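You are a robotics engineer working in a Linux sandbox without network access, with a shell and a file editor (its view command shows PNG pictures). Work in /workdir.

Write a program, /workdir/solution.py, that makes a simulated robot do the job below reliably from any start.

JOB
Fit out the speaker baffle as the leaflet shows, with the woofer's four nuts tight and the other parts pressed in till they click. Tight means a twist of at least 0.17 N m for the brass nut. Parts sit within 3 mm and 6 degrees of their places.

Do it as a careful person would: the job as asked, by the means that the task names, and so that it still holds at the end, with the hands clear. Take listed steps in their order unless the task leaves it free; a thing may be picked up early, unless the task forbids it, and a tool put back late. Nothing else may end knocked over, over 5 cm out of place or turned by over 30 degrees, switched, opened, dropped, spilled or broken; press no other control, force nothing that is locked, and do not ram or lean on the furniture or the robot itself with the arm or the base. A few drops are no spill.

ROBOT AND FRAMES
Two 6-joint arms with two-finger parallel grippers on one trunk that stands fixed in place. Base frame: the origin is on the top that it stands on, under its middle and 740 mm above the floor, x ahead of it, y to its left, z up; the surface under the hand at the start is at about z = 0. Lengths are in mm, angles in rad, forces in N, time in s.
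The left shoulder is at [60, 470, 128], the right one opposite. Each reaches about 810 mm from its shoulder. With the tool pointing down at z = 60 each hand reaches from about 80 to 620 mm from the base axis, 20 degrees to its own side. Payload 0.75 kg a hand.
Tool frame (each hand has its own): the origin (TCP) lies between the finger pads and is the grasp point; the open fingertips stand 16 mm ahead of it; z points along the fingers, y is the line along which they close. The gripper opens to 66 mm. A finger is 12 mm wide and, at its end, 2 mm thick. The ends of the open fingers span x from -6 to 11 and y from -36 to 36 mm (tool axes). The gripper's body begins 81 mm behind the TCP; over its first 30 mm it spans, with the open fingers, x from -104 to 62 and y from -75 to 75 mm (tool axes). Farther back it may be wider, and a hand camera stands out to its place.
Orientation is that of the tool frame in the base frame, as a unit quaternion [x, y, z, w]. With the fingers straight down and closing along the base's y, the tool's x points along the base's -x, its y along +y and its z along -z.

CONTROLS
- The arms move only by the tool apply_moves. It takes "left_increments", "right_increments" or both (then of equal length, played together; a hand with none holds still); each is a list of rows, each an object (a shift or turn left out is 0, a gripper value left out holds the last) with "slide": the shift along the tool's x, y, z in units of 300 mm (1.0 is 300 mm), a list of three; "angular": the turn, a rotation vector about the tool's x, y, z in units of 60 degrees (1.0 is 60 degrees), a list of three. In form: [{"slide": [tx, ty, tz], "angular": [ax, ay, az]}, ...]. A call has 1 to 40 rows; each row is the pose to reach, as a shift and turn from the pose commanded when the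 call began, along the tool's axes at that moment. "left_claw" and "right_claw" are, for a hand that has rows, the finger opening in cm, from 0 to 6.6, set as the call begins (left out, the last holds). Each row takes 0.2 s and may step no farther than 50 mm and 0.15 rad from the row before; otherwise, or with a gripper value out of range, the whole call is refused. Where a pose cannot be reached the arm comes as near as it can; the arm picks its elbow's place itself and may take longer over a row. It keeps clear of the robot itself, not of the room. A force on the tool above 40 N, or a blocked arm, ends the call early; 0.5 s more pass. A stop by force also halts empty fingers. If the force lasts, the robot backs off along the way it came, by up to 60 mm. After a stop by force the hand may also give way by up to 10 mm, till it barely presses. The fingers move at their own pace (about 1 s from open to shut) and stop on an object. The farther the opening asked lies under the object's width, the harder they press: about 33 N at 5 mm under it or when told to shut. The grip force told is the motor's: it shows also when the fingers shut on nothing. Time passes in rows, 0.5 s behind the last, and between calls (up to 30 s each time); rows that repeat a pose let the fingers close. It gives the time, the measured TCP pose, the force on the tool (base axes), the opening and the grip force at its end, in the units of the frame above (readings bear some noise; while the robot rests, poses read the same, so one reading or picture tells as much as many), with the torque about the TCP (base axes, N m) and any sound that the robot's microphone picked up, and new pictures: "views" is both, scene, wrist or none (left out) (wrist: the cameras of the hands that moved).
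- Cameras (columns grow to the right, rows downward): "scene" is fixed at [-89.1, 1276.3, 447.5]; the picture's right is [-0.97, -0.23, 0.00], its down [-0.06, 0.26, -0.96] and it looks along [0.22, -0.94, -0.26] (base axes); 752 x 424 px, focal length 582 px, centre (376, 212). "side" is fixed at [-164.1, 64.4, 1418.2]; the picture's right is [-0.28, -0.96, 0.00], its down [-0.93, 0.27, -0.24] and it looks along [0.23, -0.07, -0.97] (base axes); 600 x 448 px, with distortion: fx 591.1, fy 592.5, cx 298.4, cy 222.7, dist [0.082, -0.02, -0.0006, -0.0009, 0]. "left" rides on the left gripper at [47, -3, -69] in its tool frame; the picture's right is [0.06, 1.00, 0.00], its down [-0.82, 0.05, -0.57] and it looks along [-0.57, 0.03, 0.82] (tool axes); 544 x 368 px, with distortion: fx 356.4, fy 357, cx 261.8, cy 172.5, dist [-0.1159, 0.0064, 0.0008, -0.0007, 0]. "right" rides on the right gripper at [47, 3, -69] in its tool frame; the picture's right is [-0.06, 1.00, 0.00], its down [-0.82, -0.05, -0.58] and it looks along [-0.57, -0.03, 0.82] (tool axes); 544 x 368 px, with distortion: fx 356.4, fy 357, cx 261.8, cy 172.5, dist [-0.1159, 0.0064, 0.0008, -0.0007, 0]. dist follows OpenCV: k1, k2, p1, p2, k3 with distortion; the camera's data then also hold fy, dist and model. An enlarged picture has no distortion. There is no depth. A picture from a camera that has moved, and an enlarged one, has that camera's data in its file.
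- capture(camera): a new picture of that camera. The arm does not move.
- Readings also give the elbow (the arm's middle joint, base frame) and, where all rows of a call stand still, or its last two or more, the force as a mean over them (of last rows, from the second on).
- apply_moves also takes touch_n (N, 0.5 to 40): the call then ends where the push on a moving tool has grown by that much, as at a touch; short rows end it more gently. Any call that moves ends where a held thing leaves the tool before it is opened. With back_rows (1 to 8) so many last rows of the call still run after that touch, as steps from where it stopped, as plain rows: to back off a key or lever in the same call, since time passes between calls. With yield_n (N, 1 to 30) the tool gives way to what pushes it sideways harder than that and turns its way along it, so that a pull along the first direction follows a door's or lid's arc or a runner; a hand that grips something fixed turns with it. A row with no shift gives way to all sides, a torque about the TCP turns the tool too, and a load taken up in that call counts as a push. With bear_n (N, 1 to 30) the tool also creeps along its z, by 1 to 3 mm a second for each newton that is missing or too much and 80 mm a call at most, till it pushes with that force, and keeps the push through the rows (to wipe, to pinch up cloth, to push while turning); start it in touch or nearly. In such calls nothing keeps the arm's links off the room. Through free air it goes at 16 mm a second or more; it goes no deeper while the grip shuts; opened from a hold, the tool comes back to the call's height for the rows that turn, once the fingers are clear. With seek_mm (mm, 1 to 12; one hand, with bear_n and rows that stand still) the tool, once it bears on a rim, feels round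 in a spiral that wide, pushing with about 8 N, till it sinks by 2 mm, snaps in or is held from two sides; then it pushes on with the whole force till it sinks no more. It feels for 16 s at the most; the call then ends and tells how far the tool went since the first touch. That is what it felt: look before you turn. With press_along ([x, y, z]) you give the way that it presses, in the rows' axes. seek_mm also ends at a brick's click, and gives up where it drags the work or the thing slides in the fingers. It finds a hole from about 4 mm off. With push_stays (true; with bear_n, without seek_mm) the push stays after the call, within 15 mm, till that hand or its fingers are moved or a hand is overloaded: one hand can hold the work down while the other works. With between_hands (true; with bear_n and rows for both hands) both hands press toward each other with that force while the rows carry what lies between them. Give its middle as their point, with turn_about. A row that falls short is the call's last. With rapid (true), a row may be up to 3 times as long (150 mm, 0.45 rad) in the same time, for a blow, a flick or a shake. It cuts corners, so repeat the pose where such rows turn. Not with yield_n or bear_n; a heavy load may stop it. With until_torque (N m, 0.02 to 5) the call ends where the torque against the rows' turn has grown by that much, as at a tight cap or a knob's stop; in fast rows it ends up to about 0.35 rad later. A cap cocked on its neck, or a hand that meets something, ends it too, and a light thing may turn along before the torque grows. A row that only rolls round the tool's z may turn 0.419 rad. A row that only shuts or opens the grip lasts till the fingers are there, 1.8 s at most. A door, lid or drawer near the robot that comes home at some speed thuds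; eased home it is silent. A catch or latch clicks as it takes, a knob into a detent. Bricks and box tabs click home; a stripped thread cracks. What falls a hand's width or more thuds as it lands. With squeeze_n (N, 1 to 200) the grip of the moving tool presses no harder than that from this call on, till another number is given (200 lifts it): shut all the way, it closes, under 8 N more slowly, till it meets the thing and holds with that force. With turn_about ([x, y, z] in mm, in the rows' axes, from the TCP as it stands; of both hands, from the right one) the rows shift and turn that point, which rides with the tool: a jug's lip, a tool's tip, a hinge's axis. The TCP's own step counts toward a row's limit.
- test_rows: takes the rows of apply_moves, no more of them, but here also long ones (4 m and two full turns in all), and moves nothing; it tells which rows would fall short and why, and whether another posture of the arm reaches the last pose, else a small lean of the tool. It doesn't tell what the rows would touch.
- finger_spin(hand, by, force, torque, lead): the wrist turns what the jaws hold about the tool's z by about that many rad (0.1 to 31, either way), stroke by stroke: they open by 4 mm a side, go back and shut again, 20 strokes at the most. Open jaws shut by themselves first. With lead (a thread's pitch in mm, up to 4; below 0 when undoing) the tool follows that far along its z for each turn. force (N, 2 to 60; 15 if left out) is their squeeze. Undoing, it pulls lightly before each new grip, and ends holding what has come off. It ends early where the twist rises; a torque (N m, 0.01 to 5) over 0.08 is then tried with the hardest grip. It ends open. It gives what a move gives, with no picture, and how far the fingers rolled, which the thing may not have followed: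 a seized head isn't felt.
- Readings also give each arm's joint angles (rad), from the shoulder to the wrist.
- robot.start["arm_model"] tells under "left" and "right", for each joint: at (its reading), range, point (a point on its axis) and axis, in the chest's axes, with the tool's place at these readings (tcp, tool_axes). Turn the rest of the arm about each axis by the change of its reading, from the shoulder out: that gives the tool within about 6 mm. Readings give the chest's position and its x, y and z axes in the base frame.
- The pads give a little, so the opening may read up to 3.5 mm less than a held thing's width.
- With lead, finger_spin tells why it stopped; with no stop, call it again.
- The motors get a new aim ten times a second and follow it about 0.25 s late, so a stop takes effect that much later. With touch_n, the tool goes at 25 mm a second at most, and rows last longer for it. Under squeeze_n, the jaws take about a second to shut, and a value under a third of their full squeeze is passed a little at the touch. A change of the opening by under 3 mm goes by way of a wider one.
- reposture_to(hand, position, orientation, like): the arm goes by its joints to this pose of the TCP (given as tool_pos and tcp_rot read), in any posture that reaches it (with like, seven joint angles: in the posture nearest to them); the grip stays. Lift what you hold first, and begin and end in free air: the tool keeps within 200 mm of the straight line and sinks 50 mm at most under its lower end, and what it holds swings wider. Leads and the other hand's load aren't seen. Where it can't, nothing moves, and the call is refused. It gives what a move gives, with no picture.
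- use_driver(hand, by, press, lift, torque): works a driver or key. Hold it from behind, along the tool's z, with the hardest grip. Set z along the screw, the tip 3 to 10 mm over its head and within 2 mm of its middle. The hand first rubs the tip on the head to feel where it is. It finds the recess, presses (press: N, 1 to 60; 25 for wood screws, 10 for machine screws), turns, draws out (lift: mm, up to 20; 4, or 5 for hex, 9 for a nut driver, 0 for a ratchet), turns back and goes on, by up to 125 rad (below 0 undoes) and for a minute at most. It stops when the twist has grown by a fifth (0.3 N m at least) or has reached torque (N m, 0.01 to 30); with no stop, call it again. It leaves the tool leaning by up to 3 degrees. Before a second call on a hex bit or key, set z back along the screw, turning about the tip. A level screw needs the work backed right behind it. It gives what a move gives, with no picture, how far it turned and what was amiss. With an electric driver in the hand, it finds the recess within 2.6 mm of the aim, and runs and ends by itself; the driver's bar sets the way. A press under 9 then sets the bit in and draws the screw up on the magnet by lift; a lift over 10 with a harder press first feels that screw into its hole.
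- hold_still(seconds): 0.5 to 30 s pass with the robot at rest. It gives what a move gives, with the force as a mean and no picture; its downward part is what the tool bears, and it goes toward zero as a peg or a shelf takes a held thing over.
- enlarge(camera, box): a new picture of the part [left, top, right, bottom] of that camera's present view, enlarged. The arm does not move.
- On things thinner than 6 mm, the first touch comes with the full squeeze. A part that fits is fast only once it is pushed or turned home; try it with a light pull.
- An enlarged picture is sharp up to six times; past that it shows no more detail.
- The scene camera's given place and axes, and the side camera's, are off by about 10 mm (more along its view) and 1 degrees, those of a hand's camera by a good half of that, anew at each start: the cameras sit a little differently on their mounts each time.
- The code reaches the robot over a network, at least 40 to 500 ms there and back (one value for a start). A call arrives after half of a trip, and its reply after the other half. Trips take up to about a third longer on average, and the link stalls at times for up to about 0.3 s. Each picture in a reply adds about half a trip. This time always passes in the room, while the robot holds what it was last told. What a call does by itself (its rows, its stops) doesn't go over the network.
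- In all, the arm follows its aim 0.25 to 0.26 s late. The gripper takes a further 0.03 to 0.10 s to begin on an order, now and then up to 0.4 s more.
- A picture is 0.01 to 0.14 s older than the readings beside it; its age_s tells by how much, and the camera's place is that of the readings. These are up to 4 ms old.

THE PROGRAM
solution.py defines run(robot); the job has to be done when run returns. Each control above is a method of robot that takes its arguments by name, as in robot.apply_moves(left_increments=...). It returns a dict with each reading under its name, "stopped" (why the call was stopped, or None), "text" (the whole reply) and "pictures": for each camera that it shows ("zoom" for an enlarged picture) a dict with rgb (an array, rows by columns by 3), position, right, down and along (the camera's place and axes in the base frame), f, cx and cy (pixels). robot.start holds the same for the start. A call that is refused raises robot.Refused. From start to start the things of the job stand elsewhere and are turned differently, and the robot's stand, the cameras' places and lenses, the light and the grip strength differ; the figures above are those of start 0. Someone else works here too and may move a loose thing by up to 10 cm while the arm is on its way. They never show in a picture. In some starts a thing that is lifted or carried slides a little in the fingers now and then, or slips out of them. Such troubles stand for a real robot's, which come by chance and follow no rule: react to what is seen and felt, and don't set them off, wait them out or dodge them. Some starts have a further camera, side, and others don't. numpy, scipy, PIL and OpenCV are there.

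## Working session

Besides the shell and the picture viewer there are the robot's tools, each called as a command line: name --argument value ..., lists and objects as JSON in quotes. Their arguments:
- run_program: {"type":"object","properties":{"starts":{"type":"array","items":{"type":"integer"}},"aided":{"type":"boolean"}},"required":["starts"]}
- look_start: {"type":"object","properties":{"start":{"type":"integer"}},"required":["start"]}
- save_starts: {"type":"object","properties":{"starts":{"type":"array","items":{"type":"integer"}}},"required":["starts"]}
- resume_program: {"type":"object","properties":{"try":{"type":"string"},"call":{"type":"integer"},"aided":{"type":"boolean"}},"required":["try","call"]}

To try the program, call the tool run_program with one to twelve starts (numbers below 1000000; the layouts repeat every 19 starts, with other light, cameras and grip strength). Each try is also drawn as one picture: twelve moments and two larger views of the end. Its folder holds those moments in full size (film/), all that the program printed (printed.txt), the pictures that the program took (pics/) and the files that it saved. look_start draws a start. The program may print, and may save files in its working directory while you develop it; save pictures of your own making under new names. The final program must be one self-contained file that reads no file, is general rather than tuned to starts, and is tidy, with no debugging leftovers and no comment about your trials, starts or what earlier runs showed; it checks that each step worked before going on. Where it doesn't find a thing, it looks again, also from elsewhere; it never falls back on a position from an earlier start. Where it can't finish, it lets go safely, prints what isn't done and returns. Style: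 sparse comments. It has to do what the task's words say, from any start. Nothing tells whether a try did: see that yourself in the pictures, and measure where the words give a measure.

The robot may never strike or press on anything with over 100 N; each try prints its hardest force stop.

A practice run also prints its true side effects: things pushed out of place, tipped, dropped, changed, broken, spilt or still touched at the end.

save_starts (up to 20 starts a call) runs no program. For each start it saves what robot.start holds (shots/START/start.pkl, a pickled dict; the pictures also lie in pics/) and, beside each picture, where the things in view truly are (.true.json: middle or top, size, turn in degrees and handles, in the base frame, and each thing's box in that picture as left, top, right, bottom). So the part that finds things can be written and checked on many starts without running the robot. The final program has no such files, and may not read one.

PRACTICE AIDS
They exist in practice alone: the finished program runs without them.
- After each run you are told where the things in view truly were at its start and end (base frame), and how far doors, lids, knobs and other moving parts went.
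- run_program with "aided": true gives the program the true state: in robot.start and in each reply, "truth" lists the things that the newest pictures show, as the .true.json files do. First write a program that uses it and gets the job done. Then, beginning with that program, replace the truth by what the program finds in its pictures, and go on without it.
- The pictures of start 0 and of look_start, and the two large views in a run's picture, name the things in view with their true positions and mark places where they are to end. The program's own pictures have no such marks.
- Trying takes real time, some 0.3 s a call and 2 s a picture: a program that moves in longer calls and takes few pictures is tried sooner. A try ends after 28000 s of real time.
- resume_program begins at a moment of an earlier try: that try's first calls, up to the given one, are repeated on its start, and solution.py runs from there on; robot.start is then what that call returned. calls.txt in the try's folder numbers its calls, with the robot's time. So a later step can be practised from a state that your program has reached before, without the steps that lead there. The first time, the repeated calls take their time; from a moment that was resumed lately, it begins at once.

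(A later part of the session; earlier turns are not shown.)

View /workdir/tmp/v.png

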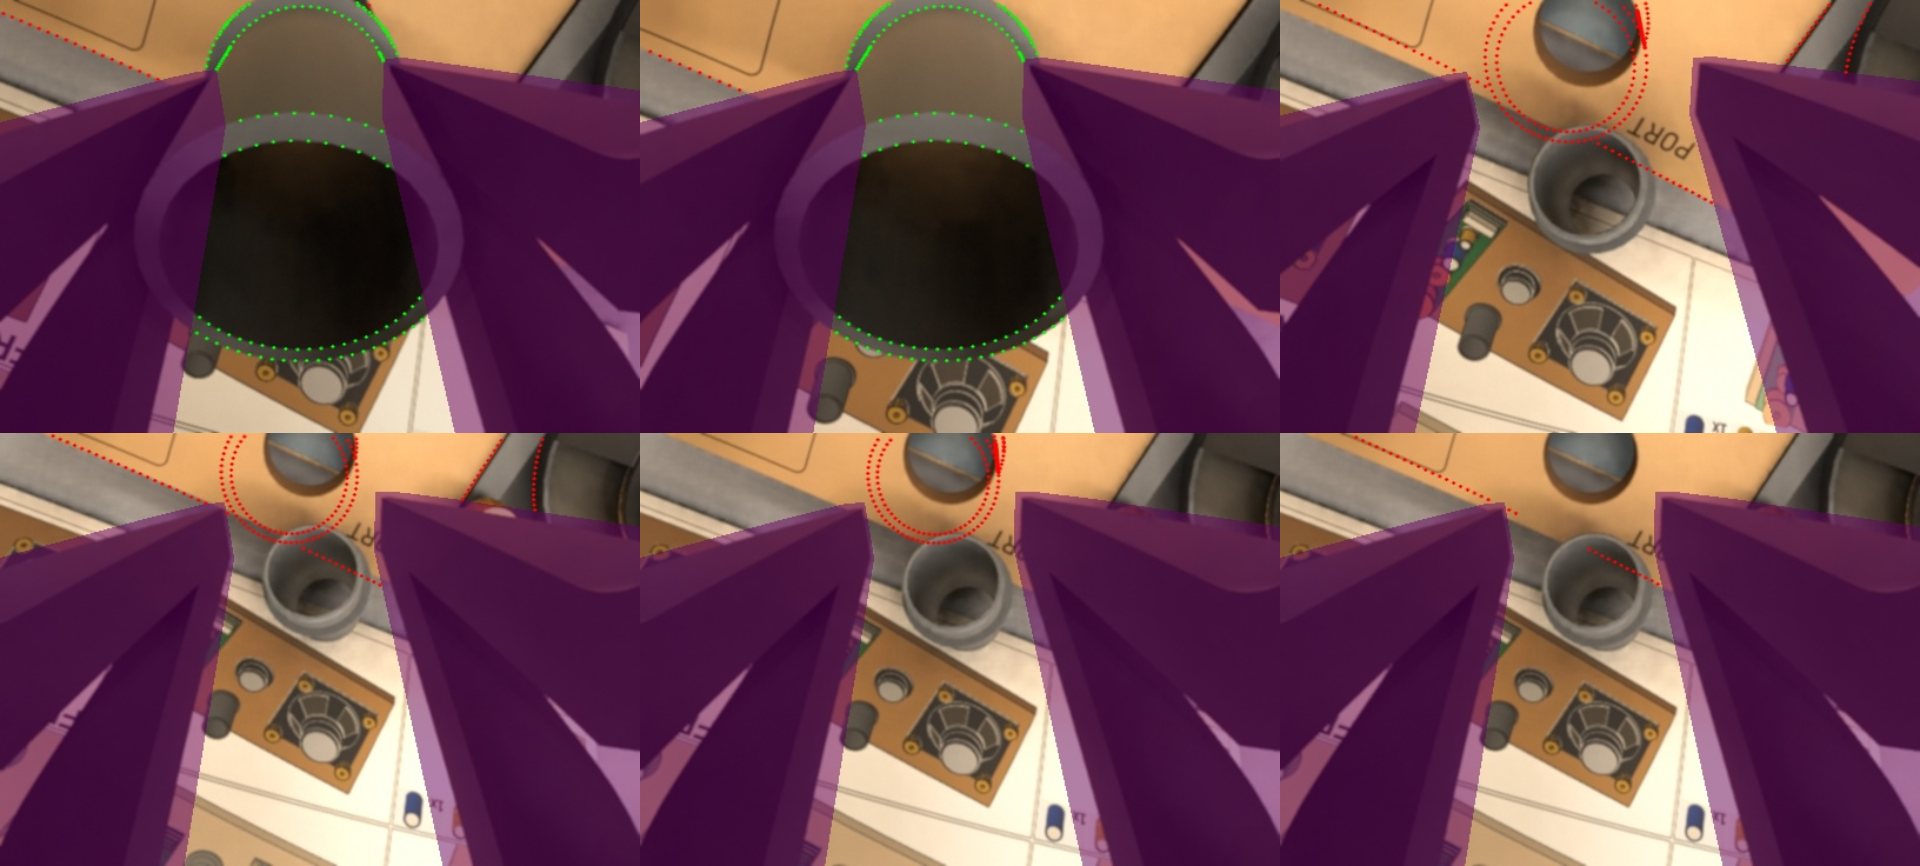

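```bash
cd /workdir; wc src/*.py; cat build.sh dev.sh; cat src/i_hands.py
```

```text
    91    257   2111 src/a_math.py
    94    672   4713 src/b_shape.py
    47    321   2354 src/c_kin.py
   189   1286   9563 src/d_view.py
   149    947   6895 src/e_kinds.py
   393   2421  19637 src/f_arm.py
   140    869   6898 src/g_bench.py
   152   1270   9408 src/h_plan.py
   132    964   7486 src/i_hands.py
   233   1806  15058 src/j_scout.py
   344   2256  19064 src/k_fit.py
   118    433   4717 src/l_job.py
  2082  13502 107904 total
#!/bin/bash
# build.sh [extra files]: solution.py = src/*.py + extras
cat src/*.py "$@" > solution.py && python3 -m py_compile solution.py && wc -l solution.py
#!/bin/bash
cd /workdir && ./build.sh exp/dev_tail.py exp/truth.py exp/dev_run.py "$@"


Shot = namedtuple('Shot', 'arm q picture')


class Hands:
    """Brings one hand at a time over the bench, to work or to look."""

    def __init__(self, arms, bench):
        self.arms, self.bench, self.out = arms, bench, list(arms)

    def headroom(self, arm, tool, level):
        """The lowest level, from the given one up, at which the hand has room at this place, and how much it has there."""
        found = []
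        while not found or found[-1][1] < arm.berth and level < 250:
            lifted = arm.levelled(tool, level)
            room = min(self.bench.room(lifted @ arm.bulk(), arm.load), 10 - self.bench.pinch(lifted), arm.berth)
            found.append((level, -1 if arm.solve(lifted) is None else room))
            level += max(arm.berth + 1 - room, 8)
        return max(found, key=lambda f: round(f[1]))

    def crossing(self, arm, goal, bow):
        """The room on a bowed way to the goal, how far a load could fall from it, and its joint readings."""
        floor = arm.berth + 1 if arm.load else 85 if self.bench.parts else 165
        tools = arm.arc(arm.raised(arm.tool, floor), arm.raised(goal, floor), bow, 22 if arm.load else 38)
        levels, rooms = np.array([self.headroom(arm, tool, floor if arm.load and 0 < i < len(tools) - 1 else max(floor, arm.lowest(tool)))
                                  for i, tool in enumerate(tools)]).T
        apart = np.abs(np.subtract.outer(*[np.arange(len(tools))] * 2))
        levels = (levels - 20 * np.maximum(apart - 1, 0)).max(1)
        tools = [arm.levelled(tool, level) for tool, level in zip(tools, levels)]
        places = np.array([tool @ (UP * TIP) for tool in tools])
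        ground = self.bench.ground(places) if arm.load else 0
        fall = levels - ground + 40 * (ground > BOARD_TOP) + 100 * (places[:, 0] < 0)
        path = arm.route(arm.tool, tools[0], 25) + [arm.joints(tool) for tool in tools[1:]] + arm.route(tools[-1], goal, 20)
        return min(rooms.min(), 25 - max(arm.overload(tool, arm.load) for tool in tools)), fall.sum(), path

    def travel(self, arm, goal, **args):
        """Goes there by a way that has room; a load is carried low over the bench."""
        step = goal.minus(arm.tool)
        if norm(step[:2]) < 25 and norm(step[3:]) < 0.2:
            return arm.line(goal, rest=2, **args)
        ways = []
        for bow in (0, 60, -60, 130, -130):
            with contextlib.suppress(Setback):
                ways.append(self.crossing(arm, goal, bow))
            if ways and ways[-1][0] >= arm.berth and not arm.load:
                break
        room, _, path = max(ways, key=lambda way: (way[0] // 4, -way[1]), default=(-1, 0, None))
        if room < 0:
            raise Setback('the %s hand has no way there' % arm.side)
        arm.follow(path, rest=2, **args)

    def park(self, arm):
        self.travel(arm, Pose(aim(0, 20 * DEG), arm.linkage.shoulder * (1, 0.93, 0) + (210, 0, 250)), claw=OPEN)
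        self.out.remove(arm)

    def go(self, arm, goal, **args):
        for other in [other for other in self.out if other is not arm]:
            self.park(other)
        self.out = [arm]
        try:
            self.travel(arm, goal, **args)
        except Setback:
            arm.barred += [] if arm.load else [goal]
            raise

    def shoot(self, arm, tools):
        """Takes a picture from each pose, the nearest first."""
        tools, shots = list(tools), []
        while tools:
            tool = min(tools, key=lambda tool: np.abs((arm.solve(tool) - arm.q) * (1.5, 1, 1, 1, 1, 1)).max())
            tools.remove(tool)
            with contextlib.suppress(Setback):
                self.go(arm, tool, claw=OPEN)
                shots.append(Shot(arm, arm.q, arm.picture()))
        return shots

    def stations(self, arm, heights):
        """Poses from which the hand's camera looks down on the bench."""
        for heading, radius, roll, lean, z in itertools.product(
                np.arange(-135, 136, 15) * DEG, range(140, 541, 80), (0, 90, -90, 150, -150), (10, 28), heights):
            R = aim(heading + roll * DEG, lean * DEG)
            eye = arm.linkage.shoulder * (1, 1, 0) + (radius * math.cos(heading), radius * math.sin(heading), z)
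            tool = Pose(R, eye - R @ arm.eye.p)
            if eye[0] > 60 and self.bench.clearance(arm, tool) > 25:
                yield tool

    def coverage(self, points, times, heights):
        """For each arm, poses that together show each point so many times."""
        choices, seen, ease = [], [], []
        for arm in self.arms:
            view = arm.view(arm.lens, opening=OPEN)
            view.blind = cv2.dilate(view.blind, np.ones((41, 41)))
            for tool in self.stations(arm, heights):
                view.pose = tool @ arm.eye
                rays = view.pose.p - points
                choices.append((arm, tool))
                seen.append(view.sees(view.pixels(points), 22) & (np.hypot(*rays[:, :2].T) < 0.8 * rays[:, 2]))
                ease.append(1 / (1 + 0.25 * abs(arm.solve(tool)[5])))
        seen, ease, need = np.array(seen, np.float32), np.array(ease), np.full(len(points), float(times))
        chosen = {arm: [] for arm in self.arms}
        while (gain := seen @ need ** 2 * ease).max() > 0.012 * len(points):
            arm, tool = choices[gain.argmax()]
            chosen[arm].append(tool)
            need = np.maximum(need - seen[gain.argmax()], 0)
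            ease *= [other is not arm or norm(pose.minus(tool) * (1, 1, 1, 60, 60, 60)) > 70 for other, pose in choices]
        return chosen

    def circle(self, arm, point):
        """Four poses that show the point from postures as unlike as can be."""
        tools = [arm.viewpoint(point, aim(yaw * DEG, lean * DEG), distance)
                 for yaw, lean, distance in itertools.product(range(0, 360, 30), (-25, -5, 15, 35), (240, 320, 400))]
        postures = [(tool, arm.solve(tool)) for tool in tools if arm.lowest(tool) > 125 and self.bench.clearance(arm, tool) > 30]
        postures = sorted([p for p in postures if abs(p[1][5]) < 2.2], key=lambda p: norm(p[0].p - point))[:60]
        chosen = sorted(postures, key=lambda p: norm(p[1] - arm.q))[:1]
        for _ in range(3 if chosen else 0):
            chosen.append(max(postures, key=lambda p: min(norm((p[1] - q) * (2, 2, 2, 1, 1, 0.5)) for _, q in chosen)))
        return [tool for tool, _ in chosen]

    def outlook(self, arm, thing, like=None):
        """The best pose for a close look at a part, one that shows an end of it; like is the orientation to keep near."""
        distance = 125 + 1.5 * thing.kind.size
        choices = [aim(yaw * DEG, lean * DEG) for yaw, lean in itertools.product(range(-180, 180, 20), range(-36, 37, 12))]
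        found = []
        for R, far in itertools.product(choices + ([] if like is None else [like]), (0, 70)):
            tool = arm.viewpoint(thing.middle, R, distance + far, 12 * DEG)
            steep = angle_between(tool @ arm.eye.p - thing.middle, UP)
            if steep < 50 * DEG and arm.reaches(tool):
                turn = abs(arm.solve(tool)[5]) * 0.2 if like is None else norm(rotvec_of(R @ like.T)) * 0.5
                found.append((abs(steep - 20 * DEG) + turn + far / 100 + 5 * max(0, 0.5 - thing.facing(tool @ arm.eye.p)), tool))
        tools = (tool for _, tool in sorted(found, key=lambda f: f[0]))
        return next((tool for tool in tools if self.bench.clearance(arm, tool) > 12 and self.bench.pinch(tool) < -8), None)
```

```bash
cd /workdir; cat src/k_fit.py
```

```text
class Porter:
    """Picks parts up and sets them down."""

    def __init__(self, scout, planner):
        self.scout, self.planner, self.hands, self.bench = scout, planner, scout.hands, scout.bench
        self.way_back = None

    def inspect(self, part, arm, like):
        """Finds the part's exact pose from close by, and tells how clearly it shows."""
        least = {PORT: 0.42, SMALL_CAPACITOR: 0.42, RESISTOR: 0.55}.get(part.kind, 0.5)
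        for last in (False, True):
            outlooks = ((other, self.hands.outlook(other, part, like)) for other in sorted(self.hands.arms, key=lambda other: other is not arm))
            viewer, tool = next((outlook for outlook in outlooks if outlook[1]), (None, None))
            if not tool:
                break
            self.hands.go(viewer, tool, claw=OPEN)
            view = viewer.look(part.bounds(20))
            fit = self.scout.recognise(view, part, 20)
            log('  truth', truth(part), now())
            if fit.share < least or fit.count < 80 or view.discoloured(part.kind, fit.pose):
                break
            part.pose = untwisted(part.kind, fit.pose)
            if last or part.facing(view.pose.p) > 0.33:
                return fit.share
        self.scout.find_again(part)
        raise Setback('the %s is not where it was' % part.kind.name)

    def prepare(self, part, slot):
        """A plan for the part, made after a look with the arm that is to take it."""
        picks = self.planner.picks(part)
        plan, seen_by = self.planner.direct(part, slot, picks) or next(iter(picks), None), None
        for _ in range(2):
            arm = plan.arm if plan else min(self.hands.arms, key=lambda arm: norm(arm.linkage.shoulder - part.middle))
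            if arm is not seen_by:
                share = self.inspect(part, arm, (part.pose @ plan.grasp).R if plan else None)
                plan, seen_by = self.planner.plan(part, slot), arm
        log(part.kind.name, plan.arm.side, 'final' if plan.final else 'relay', plan.cost, 'lean', 180 - plan.grasp.tilt / DEG, 'to', plan.goal.p, 'tilt', plan.goal.tilt / DEG, 't', now())
        return plan, share

    def pick(self, part, plan, share):
        arm, kind, tool = plan.arm, part.kind, part.pose @ plan.grasp
        back = -tool.axis * (((tool.p - part.pose @ kind.shape.points) @ tool.axis).max() + TIP + 10)
        self.planner.failed.append(tool)
        self.hands.go(arm, tool.shifted(back), claw=plan.opening)
        view = arm.look()
        poses = [part.pose] + slide([view], kind, [part.pose], part.middle, 7, max(0.6, kind.size / 40))
        others = self.bench.screens(part.middle, [part])
        fit = max((view.fit(kind.alone, pose, (10, 7, 5), trust_of((2, 2, 1), (0.3, 0.3, 1.5)), others) for pose in poses), key=merit)
        log(' before grasp', fit.pose.minus(part.pose) * (1, 1, 1, 57, 57, 57), fit.share, fit.count, truth(part))
        draw(view, [(kind.alone, fit.pose, others)], 'pre' + kind.name)
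        if fit.count > 20 and fit.share < max(0.3, 0.55 * share):
            raise Setback('the %s has moved' % kind.name)
        part.pose, tool = fit.pose, fit.pose @ plan.grasp
        arm.settle(tool.shifted(back), 2.5)
        arm.line(tool, 7)
        if arm.settle(tool, 1.5) > 4:
            raise Setback('the hand does not get down to the %s' % kind.name)
        arm.grip(0)
        log(' gripped', arm.opening, 'of', plan.width, tool.minus(arm.tool)[:3], felt(arm))
        if abs(arm.opening - plan.width + 1) > 4:
            arm.grip(plan.width + 4)
            raise Setback('the fingers missed the %s' % kind.name)
        self.planner.failed.pop()
        held = arm.tool.inv() @ part.pose
        R = swing(held.R @ plan.grasp.R[:, 1], EY) @ held.R
        arm.load, arm.held = part, Pose(R, held @ (UP * kind.height / 2) * (1, 0, 1) - R[:, 2] * kind.height / 2)
        self.way_back = plan._replace(goal=part.pose)
        arm.line(arm.tool.shifted(UP * 18), 8, rest=0)

    def check_load(self, arm, view):
        """Sees how the part sits in the fingers; tells whether it shows there."""
        kind, tool = arm.load.kind, arm.tool
        trust, pose = trust_of((2, 0.7, 2), (1, 3, 1), tool.R), tool @ arm.held
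        fit = view.fit(kind.alone, pose, (14, 8, 5, 4), trust)
        for enough, n in ((0.55, 1), (0.46, 2)):
            if fit.share < enough:
                for x, z, turn in itertools.product(range(-n, n + 1), range(-1, 2 * n + 1), range(-n, n + 1)):
                    slid = tool @ Pose(spin(EY * turn * 14 * DEG), (5 * x, 0, 4 * z)) @ arm.held
                    fit = max(fit, view.fit(kind.alone, slid, (14, 8, 5, 4), trust), key=lambda fit: fit.share * min(fit.count, 40))
        log(' in hand', (tool.inv() @ fit.pose).minus(arm.held) * (1, 1, 1, 57, 57, 57), (tool.inv() @ fit.pose).p, fit.share, fit.count, arm.opening)
        if fit.share > 0.38:
            arm.held = tool.inv() @ fit.pose
        arm.load.pose = tool @ arm.held
        return fit.share > 0.38

    def release(self, arm, opening):
        if arm.force[2] > 18:
            arm.relax()
        arm.relax(claw=opening)
        if arm.opening < min(opening, OPEN) - 3:
            arm.grip(opening)
        arm.load = None
        arm.line(arm.tool.shifted(UP * 15 - arm.tool.axis * 35), 12)

    def set_down(self, plan):
        arm, part = plan.arm, plan.arm.load
        points, opening = part.kind.shape.points, min(plan.opening, plan.width + 10)

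        def tool():
            righted = plan.goal @ arm.held.inv()
            return righted if self.bench.clearance(arm, righted, opening, part) > 0 else plan.goal @ plan.grasp

        self.hands.go(arm, tool().shifted(UP * 22))
        self.check_load(arm, arm.look())
        lower = (tool() @ arm.held @ points)[:, 2].min() - (plan.goal @ points)[:, 2].min() + 1.5
        arm.line(tool().shifted(-UP * lower), 5, bear=0)
        part.pose = untwisted(part.kind, arm.tool @ arm.held)
        log(' set down', part.pose.p - plan.goal.p, felt(arm))
        self.release(arm, opening)

    def recover(self):
        """Leaves the hands empty and raised."""
        for arm in list(self.hands.out):
            for _ in range(3):
                with contextlib.suppress(Setback):
                    self.put_back(arm)
            arm.load = None
            with contextlib.suppress(Setback):
                arm.relax(claw=arm.opening + 8)
                arm.line(arm.raised(arm.tool, 100), 12)

    def put_back(self, arm):
        if part := arm.load:
            arm.grip(0)
            if arm.opening > 5:
                return self.set_down(self.way_back)
            x, y, _ = below = arm.tool @ arm.held @ (UP * part.kind.height / 2)
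            part.pose = resting(part.kind, self.way_back.goal.R, x, y, self.bench.ground(below))
            arm.load, self.scout.dropped = None, True
            log(' DROPPED', part.kind.name, below)


class Fitter:
    """Puts parts into their slots and makes them fast."""

    # The fingers' opening and the point for pressing a part in with the fingertips, where that is not its top with shut fingers.
    BUTTONS = {PORT: (29.5, (0, 0, 66)), CROSSOVER: (41, (0, -3, PLATE)), LARGE_COIL: (0, (0, -14, 22)), SMALL_COIL: (12, (0, 0, 18))}

    def __init__(self, porter):
        self.porter, self.planner, self.hands, self.bench = porter, porter.planner, porter.hands, porter.bench
        self.least_share = 0.38

    @property
    def clicks(self):
        return sum(arm.snaps - arm.pops for arm in self.hands.arms)

    @staticmethod
    def home(kind, clicked, force):
        """Whether to stop pressing; a firm push near an end of the crossover board would lever it off."""
        return clicked and (kind in COILS or kind is RESISTOR or force > 12)

    def sight(self, view, slot):
        """Updates the baffle's pose so that it is exact at the slot."""
        bench, carrier = self.bench, self.bench.carrier(slot)
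        on_baffle = carrier.seat or Pose()
        point = carrier.pose @ slot.place.p
        others = bench.screens(point, [bench.baffle] + [part for part in bench.fitted if part.kind is not NUT])
        spans, play = ((7, 5, 3), 0.4) if any(arm.load and arm.load.kind in BULKY for arm in self.hands.arms) else ((14, 8, 5, 4), 1)
        rise = 0.15 if slot.kind is NUT else 1  # A corner of the baffle tells too little of its height.
        rough = view.fit(bench.assembly, bench.baffle.pose, spans, trust_of(vec(2.5, 2.5, rise) * play, vec(0.3, 0.3, 0.7) * play), others)
        if bench.overhang() > 15 and rough.count > 200:
            rocked = [view.fit(bench.assembly, pose, spans, trust_of(2.5 * play, 0.7 * play), others) for pose in bench.rockings()]
            rough = max([rough] + rocked, key=merit)
        if rough.count > 50 and rough.share < self.least_share:
            self.least_share *= 0.9
            log(' CARRIER LOST', rough.share, rough.count)
            draw(view, [(bench.assembly, rough.pose, others)], 'lost' + slot.kind.name)
            raise Astray('the baffle is not where it was')
        bench.move_baffle(rough.pose)
        others = bench.screens(point, [carrier])
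        fit = view.fit(carrier.kind.alone, carrier.pose, (4, 3), trust_of((0.7, 0.7, min(rise, 0.3)), (0.1, 0.1, 0.3)), others)
        exact, level = fit.pose @ slot.place.p, Pose((fit.pose @ on_baffle.inv()).R)
        if bench.overhang() <= 15 or level.tilt < 1.5 * DEG:
            level = flat(0, 0, 0, level.yaw)
        bench.move_baffle(level.shifted(exact - level @ on_baffle @ slot.place.p))
        log(' carrier', exact - point, 'yaw', level.yaw / DEG, 'z', bench.baffle.pose.p[2], 'tilt', level.axis[:2] * 57, rough.share, rough.count, fit.share, fit.count)
        draw(view, [(carrier.kind.alone, fit.pose, others)] + [(a.load.kind.alone, a.load.pose, ()) for a in self.hands.arms if a.load], 'hover' + slot.kind.name)

    def preview(self, slot, plan):
        """Sights the slot with the empty hand, from where a bulky part will hide it."""
        tool = self.bench.carrier(slot).pose @ plan.goal @ plan.grasp
        self.hands.go(plan.arm, plan.arm.raised(tool.shifted(UP * (slot.travel + 30)), 85), claw=OPEN)
        self.sight(plan.arm.look(), slot)

    def insert(self, slot, plan):
        """Puts the held part into its slot and lets go of it."""
        arm, part, carrier = plan.arm, plan.arm.load, self.bench.carrier(slot)
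        planned = (carrier.pose @ plan.goal @ plan.grasp).R

        def goal(height):
            place = carrier.pose @ plan.goal @ flat(0, 0, height, twist / part.kind.radius)
            if part.kind.period:
                return place @ arm.held.inv()
            R = swing(planned @ arm.held.axis, place.axis) @ planned
            return Pose(R, place.p - R @ arm.held.p)

        for twist, height in ((0, 30), (1.2, 15), (-1.2, 15)):
            self.hands.go(arm, goal(slot.travel + height))
            for close in (False, True):
                if close:
                    arm.line(goal(slot.travel + 13), 8)
                view = arm.look()
                if not self.porter.check_load(arm, view):
                    raise Setback('the %s does not show in the fingers' % part.kind.name)
                if close or part.kind not in BULKY:
                    self.sight(view, slot)
                if self.bench.clearance(arm, goal(0), plan.width + 4, part) < -0.5:
                    raise Setback('the %s sits askew in the fingers' % part.kind.name)
            log(' hover', arm.tool.p - goal(0).p, goal(0).minus(arm.tool)[3:] * 57, felt(arm))
            if self.sink(arm, slot, goal(0)):
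                part.seat = (carrier.seat or Pose()) @ (plan.goal if part.kind.period else slot.place)
                self.bench.move_baffle(self.bench.baffle.pose)
                with contextlib.suppress(Setback):
                    self.porter.release(arm, plan.width + 10)
                arm.load = None
                return
            arm.relax()
            arm.line(arm.tool.shifted(UP * (goal(slot.travel + 6).p - arm.tool.p)), 4)
        self.planner.failed.append(goal(0))
        raise Setback('the %s does not go in' % part.kind.name)

    def sink(self, arm, slot, goal):
        """Lowers the part till it rests or clicks, feeling for the hole if it stands on the rim; tells whether it is in.
        Coils are let go on their posts, since a hand that holds a seated coil pries the crossover board off."""
        end = slot.travel - 6 if slot.kind in COILS else -3
        rim = max(slot.travel - 4.5, 2) + 3 * (slot.kind in CAPACITORS)
        most = 4 if slot.kind in UNCLIPPED + COILS else 10 if slot.kind is RESISTOR else 22
        snaps, sought = arm.snaps, False
        for force in arm.descend(goal, slot.travel):
            height = arm.tool.p[2] - goal.p[2]
            clicked = arm.snaps > snaps and height < 4
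            if arm.opening < 5:
                raise Setback('the %s has slipped out' % slot.kind.name)
            if height < end or height < rim and force > most or self.home(slot.kind, clicked, force):
                return True
            if height > rim and force > 11 and not clicked:
                if sought:
                    return False
                arm.relax()
                arm.feel_in()
                sought = True
                log('  sought', arm.tool.p - goal.p, felt(arm))
        return height < rim

    def locate(self, view, part):
        """How far a fitted part stands over its place, or None if it is not there. A nut also shows where its stud is."""
        poses, others = [part.pose], self.bench.screens(part.middle, [part])
        trust = trust_of((0.5, 0.5, 1.5), 6) if part.kind in CAPACITORS else trust_of((0.5, 0.5, 3), 0.5)
        if part.kind is NUT:
            poses, trust = [part.pose @ flat(0, 0, -min(part.turned / 7.7, 5), 0)], trust_of((3, 3, 1.5), 0.5)
            poses += slide([view], NUT, poses, part.middle, 9, 0.6)
        fit = max((view.fit(part.kind.alone, pose, (12, 9, 6, 4), trust, others) for pose in poses), key=merit)
        x, y, height = part.pose.inv() @ fit.pose.p
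        part.askew = part.kind in CAPACITORS and fit.pose.tilt > 3.5 * DEG
        log(' review', part.pose.inv() @ fit.pose.p, 'tilt', fit.pose.tilt / DEG, fit.share, fit.count, truth(part), truth(self.bench.baffle))
        draw(view, [(part.kind.alone, fit.pose, ())], 'review' + part.kind.name)
        if fit.share < 0.48 or height > 5 or math.hypot(x, y) > (7 if part.turned < 10 else 12) or view.discoloured(part.kind, fit.pose):
            return None
        if part.kind is NUT:
            self.bench.move_baffle(self.bench.baffle.pose.shifted(part.pose.R @ vec(x, y, 0)))
        return height

    def review(self, arm, slot, part, sure=False):
        """Looks whether a fitted part is in its place, and tells how far over that it stands."""
        view = arm.look()
        self.sight(view, slot)
        height = self.locate(view, part)
        if height is None and not sure:
            part.seat, part.turned, self.porter.scout.dropped = None, 0.0, True
            raise Setback('the %s is not in its place' % part.kind.name)
        return height or 0

    def press(self, slot, part):
        """Presses on a fitted part with the fingertips till it clicks."""
        opening, point = self.BUTTONS.get(part.kind, (0, UP * part.kind.height))
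        arm, tool = self.planner.touch(part, point, opening)
        on_part, snaps = part.pose.inv() @ tool, arm.snaps
        self.hands.go(arm, tool.shifted(UP * 30), claw=max(opening, 30))
        height = max(self.review(arm, slot, part), 0)
        tool = part.pose @ on_part
        arm.line(tool.shifted(UP * (height + 13)), 8, claw=opening, rest=3)
        for force in arm.descend(tool, height + 2):
            if force > 22 or arm.tool.p[2] < tool.p[2] + (2.5 if self.home(part.kind, arm.snaps > snaps, force) else -6):
                break
        arm.relax()
        arm.line(arm.tool.shifted(UP * 35), 8)
        if part.askew:
            arm.grip(30)
            self.review(arm, slot, part, sure=True)

    def screw(self, slot, nut):
        """Runs a nut down its stud by strokes of the wrist, then tightens it."""
        play = 29
        arm, tool = self.planner.touch(nut, UP * 3.5, play)

        def grasp(off_axis=0.0):
            R = swing(arm.tool.axis, -nut.pose.axis) @ arm.tool.R
            return Pose(R, nut.pose @ (UP * 3.5) - R @ vec(off_axis, 0, TIP))

        rolls = [(self.bench.clearance(arm, tool @ flat(0, 0, 0, roll - arm.solve(tool)[5]), play + 6, nut) > 0, roll)
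                 for roll in np.linspace(-2.8, 2.8, 29)]
        free = max(([roll for _, roll in run] for clear, run in itertools.groupby(rolls, lambda r: r[0]) if clear), key=len, default=[0])
        first, last = free[0], free[-1]
        if last - first < 1.5:
            self.planner.failed.append(tool)
            raise Setback('there is no room to turn the nut')
        self.hands.go(arm, tool.shifted(UP * 30), claw=play)
        self.review(arm, slot, nut)
        arm.line(grasp(), 7)
        log(' screw', arm.side, first, last, now())
        snug, stops, wrenchings = False, 0, 0
        for stroke in range(round(110 / (last - first)) + 12):
            pulled = norm((arm.tool.p - grasp().p)[:2]) > 3 and stroke > 0
            arm.roll(max(first, min(arm.q[5], last - 0.9) - 0.2) if snug else first, 0.41, 2, claw=play)
            if (snug or pulled) and (height := self.locate(arm.look(), nut)) is None:
                raise Setback('the nut does not show between the fingers')
            arm.settle(grasp(2.5 * snug), 1.2 if snug else 1.6, 1)
            start = arm.q[5]
            log('  stroke from', arm.tool.p - grasp().p, 'q5', start, felt(arm))
            if snug:
                stopped = arm.roll(start + 0.85, 0.05, 5, claw=0, until_torque=max(0.2, 0.28 - 0.03 * wrenchings))
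            else:
                if stroke % 9 == 0:
                    arm.grip(0)
                    arm.push(5)
                stopped = arm.roll(last, 0.41 if nut.turned < 30 else 0.2, 4, claw=0, until_torque=0.12)
            nut.turned += arm.q[5] - start
            log('  tighten' if snug else '  turn', nut.turned, arm.tool.p - grasp().p, 'q5', arm.q[5], felt(arm))
            if stroke % 9 == 0:
                arm.relax()
            if arm.opening < 8:
                raise Setback('the nut is not between the fingers')
            # A weak grip slips round the seated nut short of the full twist, and draws it up over several strokes.
            wrenchings = wrenchings + snug if arm.q[5] - start < 1 else 0
            stops = stops + 1 if 'torque' in stopped else 0
            if stops == 3 or snug and wrenchings >= (3 if stops else 5):
                if nut.turned > 30 or height < -2.5:
                    return self.porter.release(arm, play)
                arm.roll(first, 0.2, 0)
                nut.turned, stops, wrenchings = 0.0, 0, 0
            snug = stops > 0
        raise Setback('the nut does not come tight')
```

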